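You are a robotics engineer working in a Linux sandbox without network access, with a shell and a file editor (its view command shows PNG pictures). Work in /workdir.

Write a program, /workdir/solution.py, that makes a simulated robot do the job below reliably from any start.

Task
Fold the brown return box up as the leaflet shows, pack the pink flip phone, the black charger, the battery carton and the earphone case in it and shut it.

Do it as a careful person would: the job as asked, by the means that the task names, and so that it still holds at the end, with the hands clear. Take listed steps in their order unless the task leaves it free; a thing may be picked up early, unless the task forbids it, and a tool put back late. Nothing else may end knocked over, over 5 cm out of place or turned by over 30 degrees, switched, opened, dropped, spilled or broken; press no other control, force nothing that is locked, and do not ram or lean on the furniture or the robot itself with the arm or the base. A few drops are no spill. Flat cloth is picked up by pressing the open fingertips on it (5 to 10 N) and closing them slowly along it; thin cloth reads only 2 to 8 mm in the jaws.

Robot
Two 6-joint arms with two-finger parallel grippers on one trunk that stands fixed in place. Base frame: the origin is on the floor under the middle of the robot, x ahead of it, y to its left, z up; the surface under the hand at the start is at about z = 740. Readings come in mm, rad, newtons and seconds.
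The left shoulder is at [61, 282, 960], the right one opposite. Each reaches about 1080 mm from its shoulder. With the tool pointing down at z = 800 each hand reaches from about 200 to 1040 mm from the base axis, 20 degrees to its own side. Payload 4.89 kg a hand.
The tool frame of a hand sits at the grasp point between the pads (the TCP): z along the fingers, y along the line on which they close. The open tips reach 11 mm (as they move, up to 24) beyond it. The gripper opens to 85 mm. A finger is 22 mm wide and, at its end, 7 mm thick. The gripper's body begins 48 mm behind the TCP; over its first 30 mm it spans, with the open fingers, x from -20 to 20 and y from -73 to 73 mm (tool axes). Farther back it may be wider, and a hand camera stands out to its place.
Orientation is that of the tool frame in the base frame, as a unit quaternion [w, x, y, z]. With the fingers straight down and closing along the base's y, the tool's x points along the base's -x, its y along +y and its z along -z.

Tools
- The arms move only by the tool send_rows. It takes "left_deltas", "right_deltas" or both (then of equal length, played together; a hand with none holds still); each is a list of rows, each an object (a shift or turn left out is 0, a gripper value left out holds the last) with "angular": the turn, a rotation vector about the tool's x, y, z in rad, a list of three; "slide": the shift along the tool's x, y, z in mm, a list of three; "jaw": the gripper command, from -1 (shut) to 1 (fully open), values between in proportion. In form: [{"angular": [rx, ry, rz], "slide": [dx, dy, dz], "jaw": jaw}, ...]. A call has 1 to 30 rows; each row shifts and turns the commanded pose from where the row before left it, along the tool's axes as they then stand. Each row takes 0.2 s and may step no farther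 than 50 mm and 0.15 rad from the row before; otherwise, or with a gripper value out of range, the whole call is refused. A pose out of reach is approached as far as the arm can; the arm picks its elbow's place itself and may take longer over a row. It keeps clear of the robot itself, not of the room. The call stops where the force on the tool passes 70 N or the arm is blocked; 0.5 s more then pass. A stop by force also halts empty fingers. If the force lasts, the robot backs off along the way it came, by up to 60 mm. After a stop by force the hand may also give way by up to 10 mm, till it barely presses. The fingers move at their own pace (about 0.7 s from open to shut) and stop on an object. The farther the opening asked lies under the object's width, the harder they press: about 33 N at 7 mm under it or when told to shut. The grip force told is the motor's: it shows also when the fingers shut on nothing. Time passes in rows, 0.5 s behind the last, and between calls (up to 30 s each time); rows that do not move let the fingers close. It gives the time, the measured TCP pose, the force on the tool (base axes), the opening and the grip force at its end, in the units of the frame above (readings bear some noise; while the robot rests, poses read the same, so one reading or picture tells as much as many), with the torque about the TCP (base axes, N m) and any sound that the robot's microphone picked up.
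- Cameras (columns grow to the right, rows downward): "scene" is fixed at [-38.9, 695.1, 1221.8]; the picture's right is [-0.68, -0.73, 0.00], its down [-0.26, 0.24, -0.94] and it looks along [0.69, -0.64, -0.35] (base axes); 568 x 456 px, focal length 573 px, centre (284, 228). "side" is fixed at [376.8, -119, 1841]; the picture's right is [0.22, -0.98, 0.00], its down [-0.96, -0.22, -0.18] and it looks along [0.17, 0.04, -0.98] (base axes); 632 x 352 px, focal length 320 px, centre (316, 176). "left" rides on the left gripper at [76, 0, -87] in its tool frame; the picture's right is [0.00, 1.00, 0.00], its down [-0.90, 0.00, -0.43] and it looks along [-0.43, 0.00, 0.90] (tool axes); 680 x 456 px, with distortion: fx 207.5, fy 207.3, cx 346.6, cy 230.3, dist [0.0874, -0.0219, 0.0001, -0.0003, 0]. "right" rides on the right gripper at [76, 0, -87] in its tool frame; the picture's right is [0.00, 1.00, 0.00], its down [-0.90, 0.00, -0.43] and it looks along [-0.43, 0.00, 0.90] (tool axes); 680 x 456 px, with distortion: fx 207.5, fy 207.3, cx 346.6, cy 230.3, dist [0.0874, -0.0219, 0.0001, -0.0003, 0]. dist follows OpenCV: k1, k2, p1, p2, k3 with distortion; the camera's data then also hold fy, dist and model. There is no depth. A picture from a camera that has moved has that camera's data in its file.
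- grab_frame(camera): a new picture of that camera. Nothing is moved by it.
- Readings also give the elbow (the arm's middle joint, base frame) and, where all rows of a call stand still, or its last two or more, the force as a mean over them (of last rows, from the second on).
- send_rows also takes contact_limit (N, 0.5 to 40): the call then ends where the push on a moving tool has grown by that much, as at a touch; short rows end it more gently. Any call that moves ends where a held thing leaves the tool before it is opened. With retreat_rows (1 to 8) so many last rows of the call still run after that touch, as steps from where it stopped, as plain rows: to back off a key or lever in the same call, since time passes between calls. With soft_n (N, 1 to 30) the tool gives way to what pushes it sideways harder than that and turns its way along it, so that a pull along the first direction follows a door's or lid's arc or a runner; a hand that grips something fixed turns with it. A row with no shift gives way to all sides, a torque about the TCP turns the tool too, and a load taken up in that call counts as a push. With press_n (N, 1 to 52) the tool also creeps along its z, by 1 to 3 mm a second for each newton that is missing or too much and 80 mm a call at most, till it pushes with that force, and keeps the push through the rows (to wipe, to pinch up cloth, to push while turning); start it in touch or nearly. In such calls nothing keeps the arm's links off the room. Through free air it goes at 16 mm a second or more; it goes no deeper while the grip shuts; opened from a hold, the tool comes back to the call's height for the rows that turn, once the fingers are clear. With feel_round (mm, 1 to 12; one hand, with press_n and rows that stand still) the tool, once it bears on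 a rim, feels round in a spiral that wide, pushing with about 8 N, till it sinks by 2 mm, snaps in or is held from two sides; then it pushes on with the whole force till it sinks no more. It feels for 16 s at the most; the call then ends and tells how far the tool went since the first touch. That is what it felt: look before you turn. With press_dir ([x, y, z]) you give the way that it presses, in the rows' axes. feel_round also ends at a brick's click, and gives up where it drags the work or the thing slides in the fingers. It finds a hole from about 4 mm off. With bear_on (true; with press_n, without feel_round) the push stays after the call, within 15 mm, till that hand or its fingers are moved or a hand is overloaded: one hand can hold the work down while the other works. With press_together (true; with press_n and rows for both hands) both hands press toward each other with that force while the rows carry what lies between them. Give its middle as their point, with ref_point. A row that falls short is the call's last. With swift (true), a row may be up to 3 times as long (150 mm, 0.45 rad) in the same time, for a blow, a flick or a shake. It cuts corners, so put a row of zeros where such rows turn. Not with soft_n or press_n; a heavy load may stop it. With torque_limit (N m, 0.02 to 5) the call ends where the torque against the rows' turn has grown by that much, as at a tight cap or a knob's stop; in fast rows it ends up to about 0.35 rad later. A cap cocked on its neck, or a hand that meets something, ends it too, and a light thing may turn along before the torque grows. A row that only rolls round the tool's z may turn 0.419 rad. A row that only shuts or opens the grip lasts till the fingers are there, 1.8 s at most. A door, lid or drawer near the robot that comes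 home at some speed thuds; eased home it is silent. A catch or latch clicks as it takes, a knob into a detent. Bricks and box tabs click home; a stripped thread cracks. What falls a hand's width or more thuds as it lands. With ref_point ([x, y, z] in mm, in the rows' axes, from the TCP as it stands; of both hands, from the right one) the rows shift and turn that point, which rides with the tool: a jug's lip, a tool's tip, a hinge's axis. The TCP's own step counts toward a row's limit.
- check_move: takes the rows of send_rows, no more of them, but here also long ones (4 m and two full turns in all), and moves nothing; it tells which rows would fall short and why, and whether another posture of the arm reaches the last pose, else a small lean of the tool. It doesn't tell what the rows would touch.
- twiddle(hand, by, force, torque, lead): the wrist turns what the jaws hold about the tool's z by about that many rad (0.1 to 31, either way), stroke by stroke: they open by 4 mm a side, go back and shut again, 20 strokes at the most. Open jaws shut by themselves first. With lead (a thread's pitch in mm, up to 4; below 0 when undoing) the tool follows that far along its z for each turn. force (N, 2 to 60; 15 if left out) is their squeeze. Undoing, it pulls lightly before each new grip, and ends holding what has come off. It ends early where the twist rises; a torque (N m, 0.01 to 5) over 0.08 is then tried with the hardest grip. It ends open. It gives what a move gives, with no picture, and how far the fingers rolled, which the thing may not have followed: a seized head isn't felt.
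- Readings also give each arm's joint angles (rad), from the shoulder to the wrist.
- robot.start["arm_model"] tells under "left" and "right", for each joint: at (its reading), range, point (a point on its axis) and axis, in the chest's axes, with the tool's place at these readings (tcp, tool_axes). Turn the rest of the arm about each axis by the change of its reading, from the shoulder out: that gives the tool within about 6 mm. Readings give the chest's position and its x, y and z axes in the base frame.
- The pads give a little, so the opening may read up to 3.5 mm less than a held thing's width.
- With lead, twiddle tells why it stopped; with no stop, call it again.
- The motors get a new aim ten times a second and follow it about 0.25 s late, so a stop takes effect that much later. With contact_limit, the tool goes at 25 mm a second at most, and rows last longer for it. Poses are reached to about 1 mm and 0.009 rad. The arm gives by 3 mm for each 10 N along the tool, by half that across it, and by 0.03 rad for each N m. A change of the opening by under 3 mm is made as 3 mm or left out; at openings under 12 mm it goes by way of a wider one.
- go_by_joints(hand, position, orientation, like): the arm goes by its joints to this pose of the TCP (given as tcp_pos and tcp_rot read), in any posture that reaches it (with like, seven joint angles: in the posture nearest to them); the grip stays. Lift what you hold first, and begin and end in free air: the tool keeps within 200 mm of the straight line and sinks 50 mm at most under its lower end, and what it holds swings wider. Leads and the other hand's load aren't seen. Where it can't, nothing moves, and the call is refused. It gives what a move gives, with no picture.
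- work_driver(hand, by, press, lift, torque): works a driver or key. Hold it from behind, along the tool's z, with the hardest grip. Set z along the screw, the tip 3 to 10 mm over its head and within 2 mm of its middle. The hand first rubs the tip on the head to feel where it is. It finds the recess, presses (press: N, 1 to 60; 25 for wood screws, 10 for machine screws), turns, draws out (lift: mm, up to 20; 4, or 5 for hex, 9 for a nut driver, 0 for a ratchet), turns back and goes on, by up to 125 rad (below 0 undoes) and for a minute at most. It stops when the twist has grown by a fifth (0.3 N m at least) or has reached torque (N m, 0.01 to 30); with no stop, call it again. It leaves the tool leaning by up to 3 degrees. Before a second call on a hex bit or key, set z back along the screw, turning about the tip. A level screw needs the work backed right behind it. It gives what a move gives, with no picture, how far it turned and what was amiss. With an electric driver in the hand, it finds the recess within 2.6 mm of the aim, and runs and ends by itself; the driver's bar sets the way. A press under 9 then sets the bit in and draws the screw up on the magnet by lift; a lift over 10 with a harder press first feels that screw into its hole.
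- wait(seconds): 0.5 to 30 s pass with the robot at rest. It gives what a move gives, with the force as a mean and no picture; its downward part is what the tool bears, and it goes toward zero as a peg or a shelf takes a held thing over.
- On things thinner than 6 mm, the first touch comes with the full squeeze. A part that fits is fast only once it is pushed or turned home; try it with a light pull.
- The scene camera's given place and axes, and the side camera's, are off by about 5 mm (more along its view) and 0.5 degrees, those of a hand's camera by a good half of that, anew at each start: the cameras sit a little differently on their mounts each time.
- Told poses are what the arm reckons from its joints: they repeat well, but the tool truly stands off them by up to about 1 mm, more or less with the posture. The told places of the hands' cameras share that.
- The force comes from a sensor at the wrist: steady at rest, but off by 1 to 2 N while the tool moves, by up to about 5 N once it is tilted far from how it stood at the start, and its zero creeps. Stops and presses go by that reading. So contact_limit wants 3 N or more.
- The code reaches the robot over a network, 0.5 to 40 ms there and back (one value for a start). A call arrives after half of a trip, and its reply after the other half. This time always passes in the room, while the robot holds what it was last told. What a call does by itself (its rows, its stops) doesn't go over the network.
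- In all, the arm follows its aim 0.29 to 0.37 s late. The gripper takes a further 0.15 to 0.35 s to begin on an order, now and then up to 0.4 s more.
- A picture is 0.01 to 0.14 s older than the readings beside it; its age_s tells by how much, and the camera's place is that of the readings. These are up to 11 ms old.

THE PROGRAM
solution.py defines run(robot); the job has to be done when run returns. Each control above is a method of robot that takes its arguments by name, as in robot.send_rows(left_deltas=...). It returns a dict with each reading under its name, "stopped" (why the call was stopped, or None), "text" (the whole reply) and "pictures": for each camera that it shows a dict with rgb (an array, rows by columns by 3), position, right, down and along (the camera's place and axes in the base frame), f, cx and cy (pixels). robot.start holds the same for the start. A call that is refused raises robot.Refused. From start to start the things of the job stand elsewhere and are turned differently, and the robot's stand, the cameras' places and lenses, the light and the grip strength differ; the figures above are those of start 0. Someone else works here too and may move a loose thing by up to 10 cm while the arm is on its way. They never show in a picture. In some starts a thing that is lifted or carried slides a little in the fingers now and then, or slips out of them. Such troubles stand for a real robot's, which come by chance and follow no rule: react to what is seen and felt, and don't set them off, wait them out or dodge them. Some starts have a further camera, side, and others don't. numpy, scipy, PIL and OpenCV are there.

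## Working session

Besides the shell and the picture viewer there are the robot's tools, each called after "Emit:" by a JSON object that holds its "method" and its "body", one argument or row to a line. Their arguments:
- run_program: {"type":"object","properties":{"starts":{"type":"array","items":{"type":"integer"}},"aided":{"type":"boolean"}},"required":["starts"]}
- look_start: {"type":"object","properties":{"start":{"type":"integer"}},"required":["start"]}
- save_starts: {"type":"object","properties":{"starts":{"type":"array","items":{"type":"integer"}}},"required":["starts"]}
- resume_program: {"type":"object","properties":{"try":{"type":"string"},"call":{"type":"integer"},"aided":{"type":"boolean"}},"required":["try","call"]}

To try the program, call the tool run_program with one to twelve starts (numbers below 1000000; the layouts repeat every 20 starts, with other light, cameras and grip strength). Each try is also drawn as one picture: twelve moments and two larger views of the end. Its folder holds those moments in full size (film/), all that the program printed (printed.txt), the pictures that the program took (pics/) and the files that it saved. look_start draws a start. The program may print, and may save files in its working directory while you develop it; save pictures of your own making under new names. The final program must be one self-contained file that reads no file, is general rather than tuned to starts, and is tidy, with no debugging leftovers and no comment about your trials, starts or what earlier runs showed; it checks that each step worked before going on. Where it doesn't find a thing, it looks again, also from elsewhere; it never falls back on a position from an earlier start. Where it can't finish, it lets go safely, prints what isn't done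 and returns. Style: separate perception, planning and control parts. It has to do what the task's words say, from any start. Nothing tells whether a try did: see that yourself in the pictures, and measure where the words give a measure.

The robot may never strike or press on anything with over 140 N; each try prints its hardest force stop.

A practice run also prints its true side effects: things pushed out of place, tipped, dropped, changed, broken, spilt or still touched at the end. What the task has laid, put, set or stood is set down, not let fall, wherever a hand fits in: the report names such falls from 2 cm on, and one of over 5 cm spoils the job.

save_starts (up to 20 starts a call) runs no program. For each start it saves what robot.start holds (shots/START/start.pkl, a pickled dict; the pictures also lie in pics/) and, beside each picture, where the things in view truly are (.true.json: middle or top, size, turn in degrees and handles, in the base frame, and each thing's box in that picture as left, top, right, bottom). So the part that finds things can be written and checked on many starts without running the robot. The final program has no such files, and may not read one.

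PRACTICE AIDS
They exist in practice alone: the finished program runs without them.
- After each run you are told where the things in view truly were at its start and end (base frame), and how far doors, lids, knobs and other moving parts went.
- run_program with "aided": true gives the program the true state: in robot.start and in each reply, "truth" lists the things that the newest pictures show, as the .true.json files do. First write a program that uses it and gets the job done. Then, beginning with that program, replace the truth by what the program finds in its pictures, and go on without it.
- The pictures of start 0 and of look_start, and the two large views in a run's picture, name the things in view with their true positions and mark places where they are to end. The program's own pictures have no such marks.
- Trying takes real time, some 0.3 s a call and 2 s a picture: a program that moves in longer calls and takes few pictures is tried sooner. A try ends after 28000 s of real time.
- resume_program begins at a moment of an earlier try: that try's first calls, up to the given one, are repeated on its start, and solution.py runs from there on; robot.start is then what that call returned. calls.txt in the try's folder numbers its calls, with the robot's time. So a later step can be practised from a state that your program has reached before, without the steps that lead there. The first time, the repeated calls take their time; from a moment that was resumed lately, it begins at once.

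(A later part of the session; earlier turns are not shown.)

View /workdir/w/a.png

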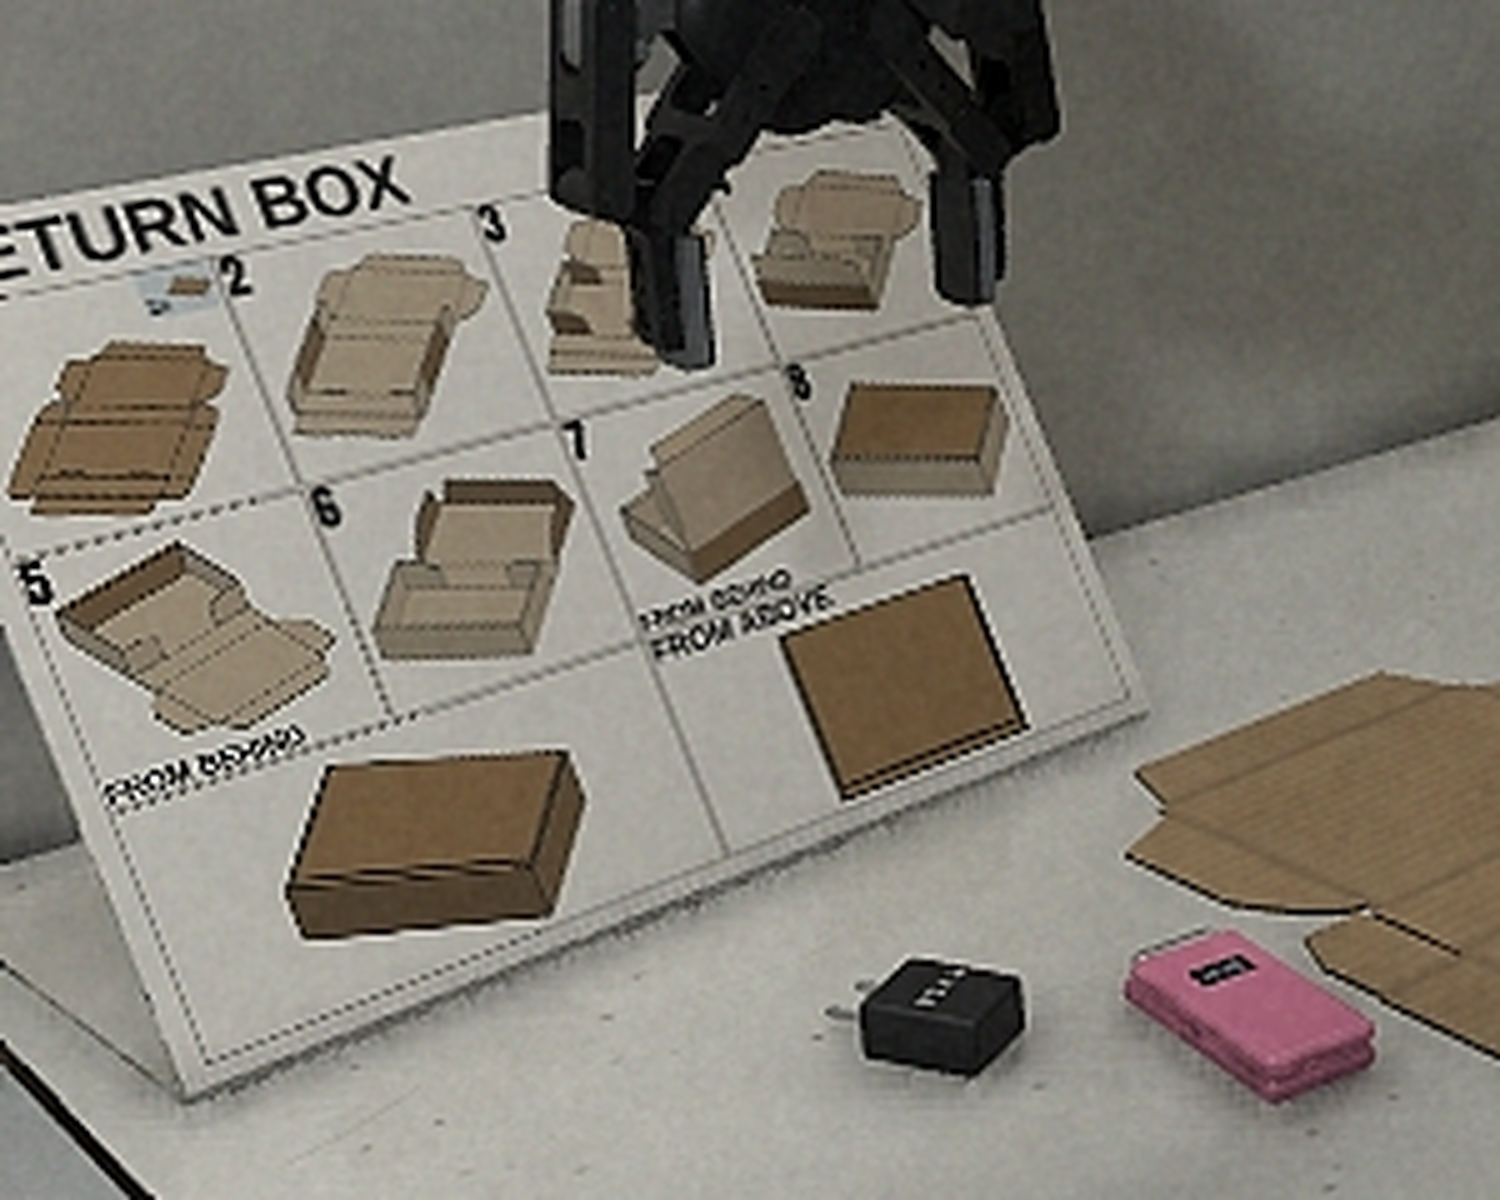

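```bash
cd /workdir; python3 -c "
from PIL import Image
for cam,n in [('side',3)]:
  for part in range(2):
    ims=[Image.open(f'shots/{s}/pics/000_{cam}.png') for s in range(part*10,part*10+10)]
    w,h=ims[0].size
    M=Image.new('RGB',(w*n,h*4))
    for i,im in enumerate(ims): M.paste(im,((i%n)*w,(i//n)*h))
    M.save(f'w/m{part}.png')
"
cat > w/dump2.py <<'E'
import json,glob,pickle,numpy as np
for s in range(20):
    T={}
    for f in glob.glob(f'shots/{s}/pics/*.true.json'):
        for t in json.load(open(f))['things']: T[t['name']]=t
    b=T['brown return box']; c=np.array(b['centre']); a=np.radians(b['yaw'])
    R=np.array([[np.cos(a),-np.sin(a),0],[np.sin(a),np.cos(a),0],[0,0,1]])
    if s in (0,1,2,14,16):
      print('---',s)
      for n,t in sorted(T.items()):
        if 'moves' in t:
            print('  ',n,'c',np.round(R.T@(t['centre']-c)),'piv',np.round(R.T@(t['pivot']-c)),'ax',np.round(R.T@t['axis'],2),'h',[np.round(R.T@(h-c)) for h in t.get('handles',[])],t['now'],t['shut_open'])
E
python3 w/dump2.py
```

```text
--- 0
   brown return box left back ear c [-112.   89.    0.] piv [-113.   64.    0.] ax [ 1.   -0.01  0.  ] h [array([-104.,  107.,    0.])] 0.0 [90.0, 0.0]
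   brown return box left front ear c [-114.  -89.    0.] piv [-114.  -62.    0.] ax [-1.    0.01  0.  ] h [array([-105., -111.,    0.])] -0.0 [90.0, 0.0]
   brown return box left lid wing c [-102.  175.    0.] piv [-85. 172.   0.] ax [0.01 1.   0.  ] h [array([-113.,  184.,    0.])] 0.0 [90.0, 0.0]
   brown return box left side c [-113.    1.    0.] piv [-91.   1.   0.] ax [0.01 1.   0.  ] h [] 0.0 [90.0, 0.0]
   brown return box right back ear c [114.  87.   0.] piv [114.  62.   0.] ax [ 1.   -0.01  0.  ] h [array([110., 104.,   0.])] 0.0 [90.0, 0.0]
   brown return box right lid wing c [104. 173.   0.] piv [ 88. 171.   0.] ax [-0.01 -1.    0.  ] h [array([116., 182.,   0.])] 0.0 [90.0, 0.0]
   brown return box right side c [113.  -1.   0.] piv [92. -1.  0.] ax [-0.01 -1.    0.  ] h [] 0.0 [90.0, 0.0]
--- 1
   brown return box back wall c [ 0. 89.  0.] piv [ 0. 67.  0.] ax [1. 0. 0.] h [] -0.0 [90.0, 0.0]
   brown return box left back ear c [-113.   88.    0.] piv [-114.   63.    0.] ax [1. 0. 0.] h [array([-104.,  106.,    0.])] 0.0 [90.0, 0.0]
   brown return box left front ear c [-112.  -90.    0.] piv [-114.  -63.    0.] ax [-1. -0.  0.] h [array([-104., -111.,    0.])] -0.0 [90.0, 0.0]
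   brown return box left side c [-113.    0.    0.] piv [-91.   1.   0.] ax [-0.  1.  0.] h [] 0.0 [90.0, 0.0]
   brown return box lid c [  0. 171.   0.] piv [ -0. 110.   0.] ax [1. 0. 0.] h [] -0.0 [90.0, 0.0]
   brown return box lid flap c [  0. 250.   0.] piv [  1. 233.   0.] ax [1. 0. 0.] h [array([  0., 260.,   0.])] 0.0 [90.0, 0.0]
   brown return box right back ear c [113.  88.   0.] piv [113.  64.   0.] ax [1. 0. 0.] h [array([109., 106.,   0.])] 0.0 [90.0, 0.0]
   brown return box right front ear c [113. -90.   0.] piv [114. -63.   0.] ax [-1. -0.  0.] h [array([ 109., -111.,    0.])] -0.0 [90.0, 0.0]
   brown return box right lid wing c [103. 174.   0.] piv [ 87. 171.   0.] ax [ 0. -1.  0.] h [array([114., 184.,   0.])] 0.0 [90.0, 0.0]
   brown return box right side c [113.  -0.   0.] piv [92.  1.  0.] ax [ 0. -1.  0.] h [] 0.0 [90.0, 0.0]
--- 2
   brown return box back wall c [ 0. 88.  0.] piv [ 1. 66.  0.] ax [ 1. -0.  0.] h [] -0.0 [90.0, 0.0]
   brown return box front wall c [  0. -89.   0.] piv [  0. -67.   0.] ax [-1.  0.  0.] h [] -0.0 [90.0, 0.0]
   brown return box left back ear c [-113.   88.    0.] piv [-113.   63.    0.] ax [ 1. -0.  0.] h [array([-104.,  106.,    0.])] 0.0 [90.0, 0.0]
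   brown return box left front ear c [-113.  -90.    0.] piv [-113.  -64.    0.] ax [-1.  0.  0.] h [array([-104., -111.,    0.])] -0.0 [90.0, 0.0]
   brown return box left side c [-113.   -0.    0.] piv [-91.   0.   0.] ax [0. 1. 0.] h [] 0.0 [90.0, 0.0]
   brown return box lid c [  1. 171.   0.] piv [  1. 109.   0.] ax [ 1. -0.  0.] h [] -0.0 [90.0, 0.0]
   brown return box right back ear c [113.  87.   0.] piv [115.  63.   0.] ax [ 1. -0.  0.] h [array([110., 105.,   0.])] 0.0 [90.0, 0.0]
   brown return box right front ear c [113. -91.   0.] piv [113. -64.   0.] ax [-1.  0.  0.] h [array([ 109., -112.,    0.])] -0.0 [90.0, 0.0]
   brown return box right lid wing c [104. 173.   0.] piv [ 88. 171.   0.] ax [-0. -1.  0.] h [array([115., 183.,   0.])] 0.0 [90.0, 0.0]
   brown return box right side c [113.  -1.   0.] piv [91. -0.  0.] ax [-0. -1.  0.] h [] 0.0 [90.0, 0.0]
--- 14
   brown return box back wall c [ 1. 87.  0.] piv [ 1. 66.  0.] ax [ 1. -0.  0.] h [] -0.0 [90.0, 0.0]
   brown return box front wall c [ -0. -89.   0.] piv [ -1. -67.   0.] ax [-1.  0.  0.] h [] -0.0 [90.0, 0.0]
   brown return box inner wall c [  -1. -139.    0.] piv [  -1. -117.    0.] ax [-1.  0.  0.] h [array([  -1., -151.,    0.])] -0.0 [90.0, 0.0]
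   brown return box left back ear c [-112.   87.    0.] piv [-114.   63.    0.] ax [ 1. -0.  0.] h [array([-103.,  105.,    0.])] 0.0 [90.0, 0.0]
   brown return box left lid wing c [-102.  174.    0.] piv [-86. 171.   0.] ax [0. 1. 0.] h [array([-113.,  184.,    0.])] 0.0 [90.0, 0.0]
   brown return box right back ear c [114.  86.   0.] piv [114.  62.   0.] ax [ 1. -0.  0.] h [array([110., 104.,   0.])] 0.0 [90.0, 0.0]
   brown return box right front ear c [113. -91.   0.] piv [113. -64.   0.] ax [-1.  0.  0.] h [array([ 108., -113.,    0.])] -0.0 [90.0, 0.0]
   brown return box right lid wing c [104. 173.   0.] piv [ 88. 170.   0.] ax [-0. -1.  0.] h [array([115., 183.,   0.])] 0.0 [90.0, 0.0]
   brown return box right side c [113.  -1.   0.] piv [92. -1.  0.] ax [-0. -1.  0.] h [] 0.0 [90.0, 0.0]
   brown return box wall top c [  -0. -114.    0.] piv [  -0. -110.    0.] ax [-1.  0.  0.] h [] -0.0 [90.0, 0.0]
--- 16
   brown return box back wall c [-0. 88.  0.] piv [-0. 66.  0.] ax [1. 0. 0.] h [] -0.0 [90.0, 0.0]
   brown return box inner wall c [  -0. -138.    0.] piv [  -0. -117.    0.] ax [-1. -0.  0.] h [array([   0., -151.,    0.])] 0.0 [90.0, 0.0]
   brown return box left front ear c [-112.  -91.    0.] piv [-114.  -64.    0.] ax [-1. -0.  0.] h [array([-104., -112.,    0.])] -0.0 [90.0, 0.0]
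   brown return box lid c [  0. 171.   0.] piv [ -1. 109.   0.] ax [1. 0. 0.] h [] -0.0 [90.0, 0.0]
   brown return box lid flap c [ -1. 250.   0.] piv [ -1. 232.   0.] ax [1. 0. 0.] h [array([ -0., 259.,   0.])] 0.0 [90.0, 0.0]
   brown return box right back ear c [112.  87.   0.] piv [114.  63.   0.] ax [1. 0. 0.] h [array([108., 106.,   0.])] 0.0 [90.0, 0.0]
   brown return box right front ear c [113. -90.   0.] piv [113. -63.   0.] ax [-1. -0.  0.] h [array([ 109., -112.,    0.])] -0.0 [90.0, 0.0]
   brown return box right lid wing c [102. 174.   0.] piv [ 87. 171.   0.] ax [ 0. -1.  0.] h [array([113., 183.,   0.])] 0.0 [90.0, 0.0]
   brown return box right side c [113.  -0.   0.] piv [91. -0.  0.] ax [ 0. -1.  0.] h [] 0.0 [90.0, 0.0]
   brown return box wall top c [  -0. -113.    0.] piv [  -0. -110.    0.] ax [-1. -0.  0.] h [] -0.0 [90.0, 0.0]
```

View /workdir/w/m0.png

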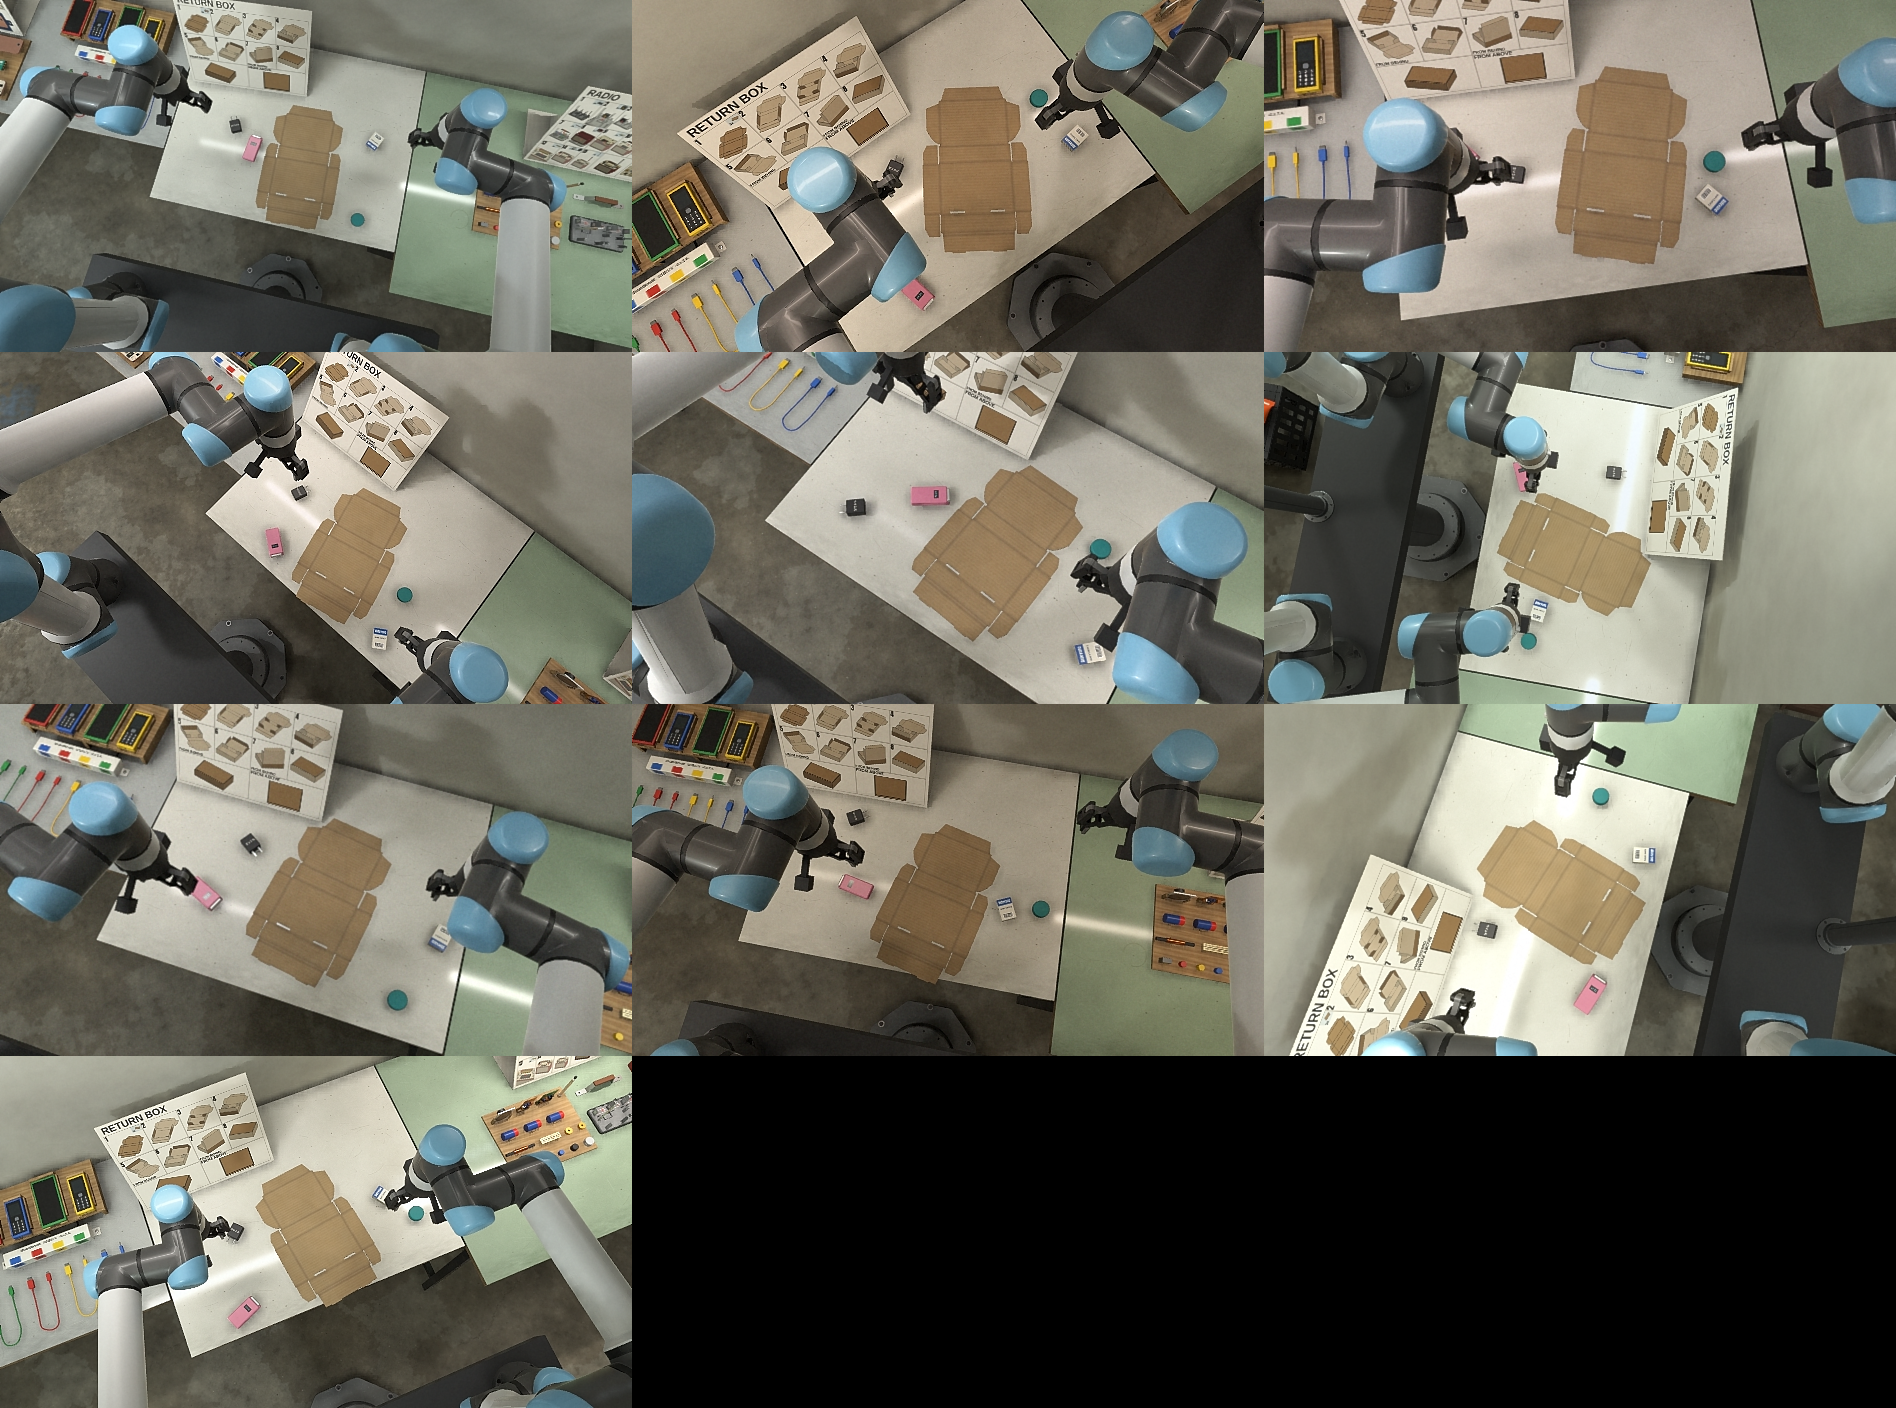

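View /workdir/w/m1.png

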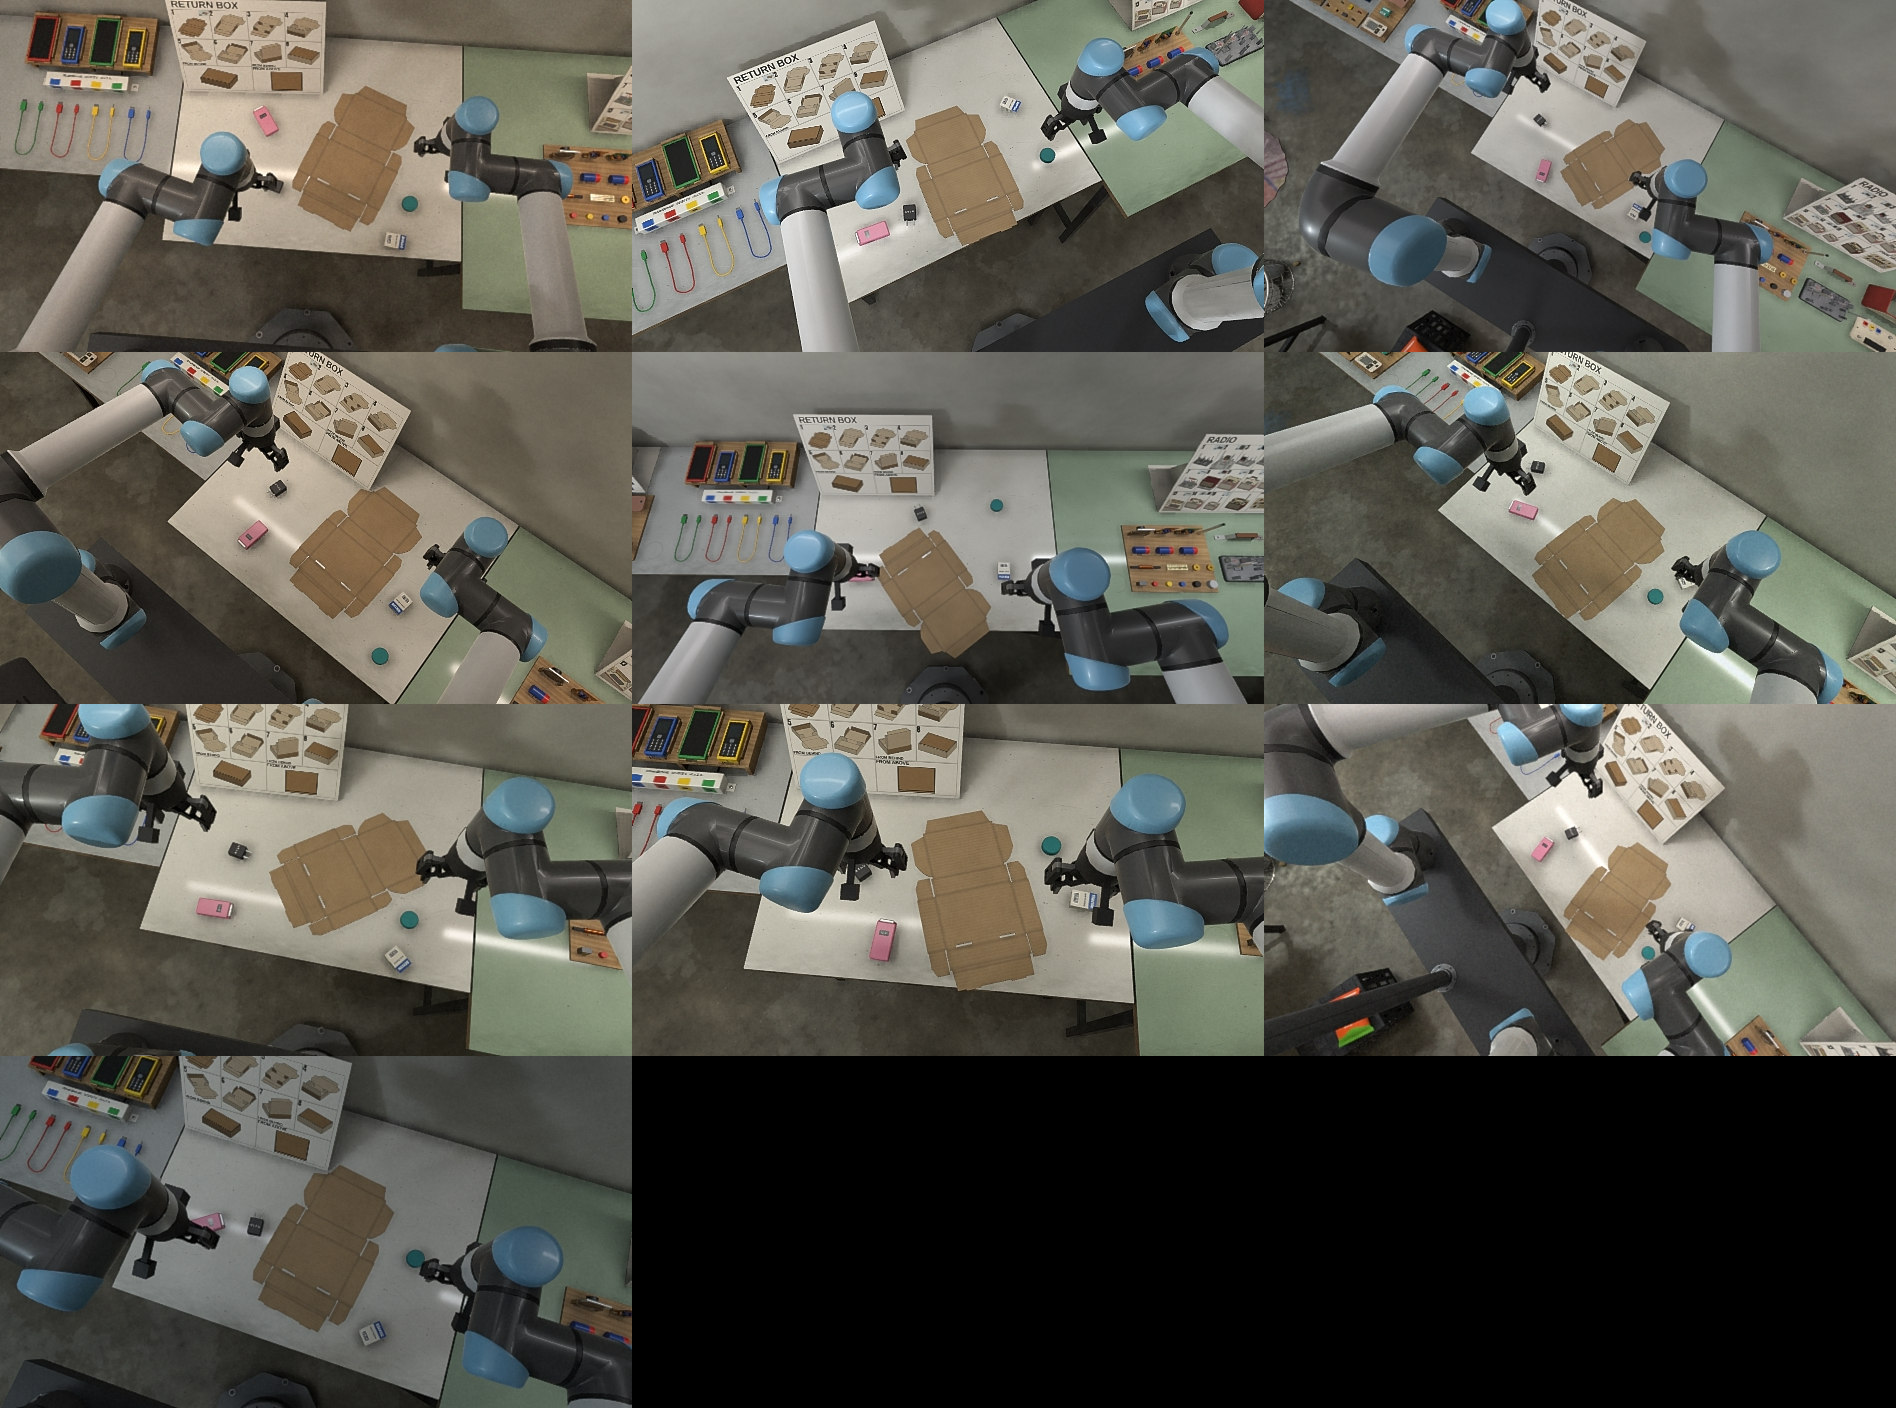

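```bash
cd /workdir; cat > w/lib0.py <<'E'
import numpy as np, cv2, os, pickle, json, time
from scipy.spatial.transform import Rotation as Rot

def quat_R(q): return Rot.from_quat([q[1],q[2],q[3],q[0]]).as_matrix()
def R_quat(R):
    q=Rot.from_matrix(R).as_quat(); return [float(q[3]),float(q[0]),float(q[1]),float(q[2])]
def rot(axis,deg):
    a=np.array(axis,float); return Rot.from_rotvec(a/np.linalg.norm(a)*np.radians(deg)).as_matrix()
DOWN=np.diag([-1.,1.,-1.])
def unit(v): v=np.array(v,float); return v/np.linalg.norm(v)

class Bot:
    def __init__(s,robot):
        s.r=robot; s.last=robot.start; s.n=0
    def pose(s,h): return np.array(s.last[h+'_tcp_pos'],float),quat_R(s.last[h+'_tcp_rot'])
    def rows(s,p0,R0,p1,R1,step=45,astep=0.14,jaw=None):
        rv=Rot.from_matrix(R0.T@R1).as_rotvec()
        n=int(max(1,np.ceil(np.linalg.norm(p1-p0)/step),np.ceil(np.linalg.norm(rv)/astep)))
        out=[];R=R0
        for i in range(n):
            r={'slide':(R.T@(p1-p0)/n).tolist(),'angular':(rv/n).tolist()}
            if jaw is not None: r['jaw']=jaw
            out.append(r); R=R@Rot.from_rotvec(rv/n).as_matrix()
        return out
    def go(s,h,p,R,step=45,jaw=None,**kw):
        p0,R0=s.pose(h); rows=s.rows(p0,R0,np.array(p,float),R,step,jaw=jaw)
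        for i in range(0,len(rows),30):
            s.last=s.r.send_rows(**{h+'_deltas':rows[i:i+30]},**kw)
            if s.last['stopped']: print('STOP',s.last['stopped']); break
        return s.last
    def snap(s,cam,name):
        r=s.r.grab_frame(camera=cam); p=r['pictures'][cam]
        pickle.dump(p,open(name+'.pkl','wb')); return p
E
cat > w/e1.py <<'E'
def run(robot):
    b=Bot(robot)
    print(os.getcwd(),os.listdir('.'),os.path.exists('/workdir/w'), dir(robot))
    print(json.dumps(robot.start.get('truth'))[:3000])
    n=unit([0.89,0.06,-0.45])
    R=rot([0,0,1],4)@rot([0,1,0],-(63-25.5))@DOWN
    cam=np.array([76,0,-87.])
    for i,(dy,dz,d) in enumerate([(0,0,260),(110,60,150),(-110,60,150),(-110,-10,150),(110,-10,150)]):
        c=np.array([900,234,873.])+dy*unit([-0.07,1,0])+dz*unit([0.45,0.03,0.89])-n*d
        r=b.go('left',c-R@cam,R)
        print(r['text'],list(r.keys()),list(r['pictures']))
        b.snap('left',f'leaf{i}')
    b.go('left',[600,300,1020],DOWN)
    R=rot([0,1,0],25.5)@DOWN
    for i,c in enumerate([(580,-22,1000),(450,-22,880),(600,-22,880),(720,-22,880),(450,60,860),(450,-100,860),(640,60,860),(760,60,860)]):
        r=b.go('left',np.array(c)-R@cam,R)
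        b.snap('left',f'blank{i}')
    print(r['text'])
E
cat w/lib0.py w/e1.py > solution.py
```

```text
(no output)
```

Emit:
{"method": "run_program", "body": {
  "starts": [0],
  "aided": true
}}

```text
start 0: the program ran to its end; ended at 25 s after 27 calls; force stops 1, the hardest at 91 N; side effects: bx lid is still touched; picture: runs/002_start0/film.png
truly, at the start (base frame, mm): brown return box middle [544.0, -22.0, 741.0], turned -87.0 degrees; pink flip phone middle [618.0, 161.0, 749.0], turned -96.0 degrees; brown return box inside top [546.0, -22.0, 743.0], turned -87.0 degrees; black charger middle [689.0, 243.0, 751.0], turned 116.0 degrees; battery carton middle [734.0, -253.0, 748.0], turned 64.0 degrees; earphone case middle [453.0, -247.0, 750.0], turned 161.0 degrees; brown return box left back ear middle [627.0, 95.0, 741.0], turned to 0.0 degrees (shut 90.0, open 0.0); leaflet middle [929.0, 236.0, 873.0], turned -86.0 degrees; brown return box left lid wing middle [713.0, 89.0, 741.0], turned to 0.0 degrees (shut 90.0, open 0.0); brown return box left side middle [539.0, 91.0, 741.0], turned to 0.0 degrees (shut 90.0, open 0.0); brown return box right back ear middle [637.0, -131.0, 741.0], turned to 0.0 degrees (shut 90.0, open 0.0); brown return box right lid wing middle [722.0, -117.0, 741.0], turned to 0.0 degrees (shut 90.0, open 0.0); brown return box right side middle [549.0, -135.0, 741.0], turned to 0.0 degrees (shut 90.0, open 0.0); square speaker middle [712.0, -679.0, 777.0], turned -90.0 degrees; brown return box left front ear middle [449.0, 87.0, 741.0], turned to -0.0 degrees (shut 90.0, open 0.0); blue pin plug middle [750.0, 559.0, 744.0], turned -90.0 degrees
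truly, at the end (base frame, mm): brown return box middle [602.0, -68.0, 742.0], turned -84.0 degrees; pink flip phone middle [618.0, 163.0, 749.0], turned -94.0 degrees; brown return box inside top [603.0, -68.0, 743.0], turned -84.0 degrees; black charger middle [689.0, 243.0, 751.0], turned 116.0 degrees; battery carton middle [734.0, -253.0, 748.0], turned 64.0 degrees; earphone case middle [455.0, -280.0, 750.0], turned 158.0 degrees; brown return box left lid wing middle [763.0, 53.0, 742.0], turned to 0.4 degrees (shut 90.0, open 0.0); brown return box lid middle [772.0, -49.0, 741.0], turned to 0.0 degrees (shut 90.0, open 0.0); brown return box left back ear middle [676.0, 54.0, 742.0], turned to 0.0 degrees (shut 90.0, open 0.0); brown return box lid flap middle [850.0, -41.0, 742.0], turned to 1.3 degrees (shut 90.0, open 0.0); brown return box back wall middle [689.0, -58.0, 742.0], turned to -0.0 degrees (shut 90.0, open 0.0); brown return box left side middle [589.0, 44.0, 742.0], turned to 0.1 degrees (shut 90.0, open 0.0); brown return box right lid wing middle [786.0, -151.0, 742.0], turned to 0.4 degrees (shut 90.0, open 0.0); leaflet middle [936.0, 239.0, 873.0], turned -85.0 degrees; brown return box right back ear middle [701.0, -171.0, 742.0], turned to 0.3 degrees (shut 90.0, open 0.0); brown return box left front ear middle [499.0, 34.0, 742.0], turned to 0.2 degrees (shut 90.0, open 0.0)
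truly, parts that move: brown return box left back ear turns from 90 (shut) to 0 (open) degrees: 0 at the start, 0 to 0.6 on the way, 0 at the end; brown return box left lid wing turns from 90 (shut) to 0 (open) degrees: 0 at the start, 0 to 0.4 on the way, 0.4 at the end; brown return box left side turns from 90 (shut) to 0 (open) degrees: 0 at the start, 0 to 0.3 on the way, 0.1 at the end; brown return box right back ear turns from 90 (shut) to 0 (open) degrees: 0 at the start, 0 to 0.3 on the way, 0.3 at the end; brown return box right lid wing turns from 90 (shut) to 0 (open) degrees: 0 at the start, 0 to 0.4 on the way, 0.4 at the end; brown return box right side turns from 90 (shut) to 0 (open) degrees: 0 at the start, 0 to 0.2 on the way, 0.2 at the end; brown return box left front ear turns from 90 (shut) to 0 (open) degrees: -0 at the start, -0 to 0.2 on the way, 0.2 at the end; brown return box lid flap turns from 90 (shut) to 0 (open) degrees: 0 at the start, 0 to 1.3 on the way, 1.3 at the end
eft_tcp_rot', 'left_force', 'left_moment', 'left_finger_gap', 'left_grip_force', 'left_joint angles', 'left_elbow', 'right_tcp_pos', 'right_tcp_rot', 'right_force', 'right_moment', 'right_finger_gap', 'right_grip_force', 'right_joint angles', 'right_elbow', "left joints allow a turn about the tool's z of", 'chest position', 'chest axes', 'truth', 'pictures'] []
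t: 7.9
left_tcp_pos: [867.0, 342.4, 908.2]
left_tcp_rot: [0.321, -0.034, 0.947, 0.009]
left_force: [-0.5, -1.2, -0.1]
left_moment: [0.11, -0.03, 0.02]
left_finger_gap: 85.2
left_grip_force: 0.1
left_joint angles: [-0.072, 0.688, 0.0, 1.569, 2.909, 1.569, 0.002]
left_elbow: [330.0, 432.1, 1288.0]
right_tcp_pos: [667.9, -373.6, 1000.4]
right_tcp_rot: [0.0, -0.001, 1.0, -0.002]
right_force: [-0.3, 0.0, 0.1]
right_moment: [-0.01, -0.06, 0.01]
right_finger_gap: 85.2
right_grip_force: 0.0
right_joint angles: [-0.145, 0.293, 0.0, 1.6, 1.894, 1.574, -0.147]
right_elbow: [183.2, -430.9, 1367.0]
left joints allow a turn about the tool's z of: [2.967, -2.967]
chest position: [-0.2, 0.1, 959.9]
chest axes: [[1.0, 0.0002, 0.0], [-0.0002, 1.0, 0.0], [0.0, 0.0, 1.0]] ['stopped', 'text', 't', 'left_tcp_pos', 'left_tcp_rot', 'left_force', 'left_moment', 'left_finger_gap', 'left_grip_force', 'left_joint angles', 'left_elbow', 'right_tcp_pos', 'right_tcp_rot', 'right_force', 'right_moment', 'right_finger_gap', 'right_grip_force', 'right_joint angles', 'right_elbow', "left joints allow a turn about the tool's z of", 'chest position', 'chest axes', 'truth', 'pictures'] []
STOP stopped in row 3 (left hand): the force on the tool passed its limit at 91 N (the readings are from after the stop); the commanded pose is now the measured one
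t: 25.4
left_tcp_pos: [789.6, 56.1, 756.1]
left_tcp_rot: [-0.223, 0.01, 0.975, -0.009]
left_force: [-10.7, -3.9, 20.7]
left_moment: [-0.59, -0.06, -0.47]
left_finger_gap: 85.6
left_grip_force: 0.4
left_joint angles: [0.26, 1.391, 0.0, 0.234, 1.189, 1.445, 0.211]
left_elbow: [462.1, 306.0, 1035.8]
right_tcp_pos: [667.1, -374.2, 1000.6]
right_tcp_rot: [0.0, -0.001, 1.0, -0.002]
right_force: [-0.9, -0.8, -0.1]
right_moment: [0.1, -0.12, 0.0]
right_finger_gap: 85.2
right_grip_force: 0.1
right_joint angles: [-0.145, 0.293, 0.0, 1.6, 1.894, 1.574, -0.147]
right_elbow: [183.0, -430.9, 1367.1]
left joints allow a turn about the tool's z of: [3.142, -2.793]
chest position: [-0.4, -0.3, 959.9]
chest axes: [[1.0, 0.0, 0.0007], [0.0, 1.0, 0.0], [-0.0007, 0.0, 1.0]]
stops so far: 1, the hardest at 91 N
```

```bash
cd /workdir; ls runs/002_start0 runs/002_start0/*/; head -c 4500 runs/002_start0/printed.txt; cat runs/002_start0/calls.txt | head -20
```

```text
runs/002_start0:
blank0.pkl
blank1.pkl
blank2.pkl
blank3.pkl
blank4.pkl
blank5.pkl
blank6.pkl
blank7.pkl
calls.txt
film
film.png
leaf0.pkl
leaf1.pkl
leaf2.pkl
leaf3.pkl
leaf4.pkl
pics
printed.txt
solution.py

runs/002_start0/film/:
00_0s.png
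01_0s.png
02_5s.png
03_5s.png
04_13s.png
05_13s.png
06_18s.png
07_18s.png
08_25s.png
09_25s.png
10_25s.png
11_25s.png

runs/002_start0/pics/:
000_left.json
000_left.png
000_right.json
000_right.png
000_scene.json
000_scene.png
000_side.json
000_side.png
002_left.json
002_left.png
004_left.json
004_left.png
006_left.json
006_left.png
009_left.json
009_left.png
011_left.json
011_left.png
015_left.json
015_left.png
017_left.json
017_left.png
019_left.json
019_left.png
022_left.json
022_left.png
024_left.json
024_left.png
026_left.json
026_left.png
028_left.json
028_left.png
031_left.json
031_left.png
/workdir/runs/002_start0 ['.link', 'solution.py', 'printed.txt', 'pics'] True ['Refused', '__class__', '__copy__', '__deepcopy__', '__delattr__', '__dict__', '__dir__', '__doc__', '__eq__', '__firstlineno__', '__format__', '__ge__', '__getattr__', '__getattribute__', '__getstate__', '__gt__', '__hash__', '__init__', '__init_subclass__', '__le__', '__lt__', '__module__', '__ne__', '__new__', '__reduce__', '__reduce_ex__', '__repr__', '__setattr__', '__sizeof__', '__static_attributes__', '__str__', '__subclasshook__', '__weakref__', '_answer', '_n', 'start']
[{"name": "brown return box", "centre": [544.0, -22.0, 741.0], "size": [183.0, 133.0, 3.0], "yaw": -87.0, "tilt": 0, "foot_top_z": [740.0, 743.0]}, {"name": "pink flip phone", "centre": [618.0, 161.0, 749.0], "size": [44.0, 93.0, 18.0], "yaw": -96.0, "tilt": 0, "foot_top_z": [740.0, 758.0]}, {"name": "brown return box inside", "top": [546.0, -22.0, 743.0], "size": [156.0, 96.0], "yaw": -87.0}, {"name": "black charger", "centre": [689.0, 243.0, 751.0], "size": [36.0, 60.0, 22.0], "yaw": 116.0, "tilt": 0, "foot_top_z": [740.0, 762.0]}, {"name": "battery carton", "centre": [734.0, -253.0, 748.0], "size": [40.0, 58.0, 17.0], "yaw":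 64.0, "tilt": 0, "foot_top_z": [740.0, 757.0]}, {"name": "earphone case", "centre": [453.0, -247.0, 750.0], "size": [46.0, 46.0, 20.0], "yaw": 161.0, "tilt": 0, "foot_top_z": [740.0, 760.0]}, {"name": "brown return box left back ear", "centre": [627.0, 95.0, 741.0], "handles": [[645.0, 87.0, 741.0]], "moves": "turns", "axis": [0.04, -1.0, 0.0], "pivot": [602.0, 94.0, 741.0], "now": 0.0, "shut_open": [90.0, 0.0]}, {"name": "leaflet", "centre": [929.0, 236.0, 873.0], "size": [420.0, 193.0, 265.0], "yaw": -86.0, "tilt": 0, "foot_top_z": [740.0, 1005.0]}, {"name": "brown return box left lid wing", "centre": [713.0, 89.0, 741.0], "handles": [[722.0, 100.0, 741.0]], "moves": "turns", "axis": [1.0, 0.04, 0.0], "pivot": [711.0, 72.0, 741.0], "now": 0.0, "shut_open": [90.0, 0.0]}, {"name": "brown return box left side", "centre": [539.0, 91.0, 741.0], "moves": "turns", "axis": [1.0, 0.04, 0.0], "pivot": [540.0, 69.0, 741.0], "now": 0.0, "shut_open": [90.0, 0.0]}, {"name": "brown return box right back ear", "centre": [637.0, -131.0, 741.0], "handles": [[654.0, -126.0, 741.0]], "moves": "turns", "axis": [0.04, -1.0, 0.0], "pivot": [612.0, -133.0, 741.0], "now": 0.0, "shut_open": [90.0, 0.0]}, {"name": "brown return box right lid wing", "centre": [722.0, -117.0, 741.0], "handles": [[732.0, -128.0, 741.0]], "moves": "turns", "axis": [-1.0, -0.04, 0.0], "pivot": [719.0, -101.0, 741.0], "now": 0.0, "shut_open": [90.0, 0.0]}, {"name": "brown return box right side", "centre": [549.0, -135.0, 741.0], "moves": "turns", "axis": [-1.0, -0.04, 0.0], "pivot": [548.0, -114.0, 741.0], "now": 0.0, "shut_open": [90.0, 0.0]}, {"name": "square speaker", "centre": [712.0, -679.0, 777.0], "size": [58.0, 21.0, 58.0], "yaw": -90.0, "tilt": 1, "foot_top_z": [748.0, 806.0]}, {"name": "brown return box left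 front ear", "centre": [449.0, 87.0, 741.0], "handles": [[428.0, 77.0, 741.0]], "moves": "turns", "axis": [-0.04, 1.0, 0.0], "pivot": [476.0, 89.0, 741.0], "now": -0.0, "shut_open": [90.0, 0.0]}, {"name": "blue pin plug", "centre": [750.0, 559.0, 744.0], "size": [9.0, 9.0, 46.0], "yaw": -90.0, "tilt": 90, "foot_top_z": [740.0, 749.0]}]
t: 1.7
left_tcp_pos: [780.5, 226.8, 967.4]
left_tcp_rot: [0.321, -0.034, 0.946, 0.011]
left_force: [-1.4, -0.8, 0.4]
left_moment: [0.08, -0.1, -0.01]
left_finger_gap: 85.2
left_grip_force: 0.0
left_joint angles: [0.119, 0.49, 0.0, 1.723, 2.859, 1.684, 0.154]
left_elbow: [258.0, 388.9, 1335.0]
right_tcp_pos: [667.7, -374.0, 1000.3]
right_tcp_rot: [0.0, -0.001, 1.0, -0.002]
right_force: [-0.4, -0.7, 0.3]
right_moment: [0.11, -0.05, 0.01]
right_finger_gap: 85.2
right_grip_force: 0.0
right_joint angles: [-0.145, 0.293, 0.0, 1.6, 1.895, 1.574, -0.147]
right_elbow: [182.9, -431.1, 1367.2]
left joints allow a turn about the tool's z of: [3.142, -2.793]
chest position: [-0.3, 0.0, 959.9]
chest axes: [[1.0, -0.0001, 0.0001], [0.0001, 1.0, 0.0], [-0.0001, 0.0, 1.0]] ['stopped', 'text', 't', 'left_tcp_pos', 'left_tcp_rot', 'left_force', 'left_moment', 'left_finger_gap', 'left_grip_force', 'left_joint angles', 'left_elbow', 'right_tcp_pos', 'right_tcp_rot', 'right_force', 'right_moment', 'right_finger_gap', 'right_grip_force', 'right_joint angles', 'right_elbow', "left joints allow a turn about the tool's z of", 'chest position', 'chest axes', 'truth', 'pi1 1.7 s send_rows
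2 1.7 s grab_frame
3 3.1 s send_rows
4 3.1 s grab_frame
5 5.0 s send_rows
6 5.0 s grab_frame
7 6.1 s send_rows
8 6.1 s grab_frame
9 7.9 s send_rows
10 7.9 s grab_frame
11 9.9 s send_rows
12 13.1 s send_rows
13 13.1 s grab_frame
14 15.4 s send_rows
15 15.4 s grab_frame
16 16.9 s send_rows
17 16.9 s grab_frame
18 18.2 s send_rows
19 18.2 s grab_frame
20 20.3 s send_rows
```

```bash
cd /workdir; cat > w/vis.py <<'E'
import numpy as np, cv2, pickle, json
from PIL import Image
def load(path):
    if path.endswith('.pkl'): return pickle.load(open(path,'rb'))
    d=json.load(open(path.replace('.png','.json'))); d={k:(np.array(v) if isinstance(v,list) else v) for k,v in d.items()}
    d['rgb']=np.array(Image.open(path).convert('RGB')); return d
def proj(c,P):
    P=np.asarray(P,float); d=P-c['position']
    z=d@c['along']; x=d@c['right']/z; y=d@c['down']/z
    if c.get('dist') is not None:
        k1,k2,p1,p2,k3=c['dist']; r2=x*x+y*y; k=1+k1*r2+k2*r2*r2+k3*r2**3
        bad=r2>3.2
        x,y=x*k+2*p1*x*y+p2*(r2+2*x*x), y*k+p1*(r2+2*y*y)+2*p2*x*y
        z=np.where(bad,-1,z)
    u=c['cx']+c['f']*x; v=c['cy']+c.get('fy',c['f'])*y
    return np.stack([np.where(z>0,u,-1e4),np.where(z>0,v,-1e4)],-1)
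def ortho(c,o,ex,ey,xr,yr,res,off=0.5):
    xs=np.arange(xr[0],xr[1],res); ys=np.arange(yr[1],yr[0],-res)
    X,Y=np.meshgrid(xs,ys); P=np.array(o)+X[...,None]*np.array(ex)+Y[...,None]*np.array(ey)
    uv=(proj(c,P)-off).astype(np.float32)
    return cv2.remap(c['rgb'],uv[...,0],uv[...,1],cv2.INTER_CUBIC)
E
python3 -c "
import sys; sys.path.insert(0,'w')
from vis import *
ex=np.array([0.07,-1,0]); ey=np.array([0.45,0.03,0.89])
o=[900,234,873]
a=ortho(load('runs/002_start0/leaf1.pkl'),o,ex,ey,(-220,0),(20,140),0.25)
b=ortho(load('runs/002_start0/leaf2.pkl'),o,ex,ey,(0,220),(20,140),0.25)
c=ortho(load('runs/002_start0/leaf4.pkl'),o,ex,ey,(-220,0),(-100,20),0.25)
d=ortho(load('runs/002_start0/leaf3.pkl'),o,ex,ey,(0,220),(-100,20),0.25)
Image.fromarray(np.vstack([np.hstack([a,b]),np.hstack([c,d])])).save('w/a.png')
"
```

```text
(no output)
```

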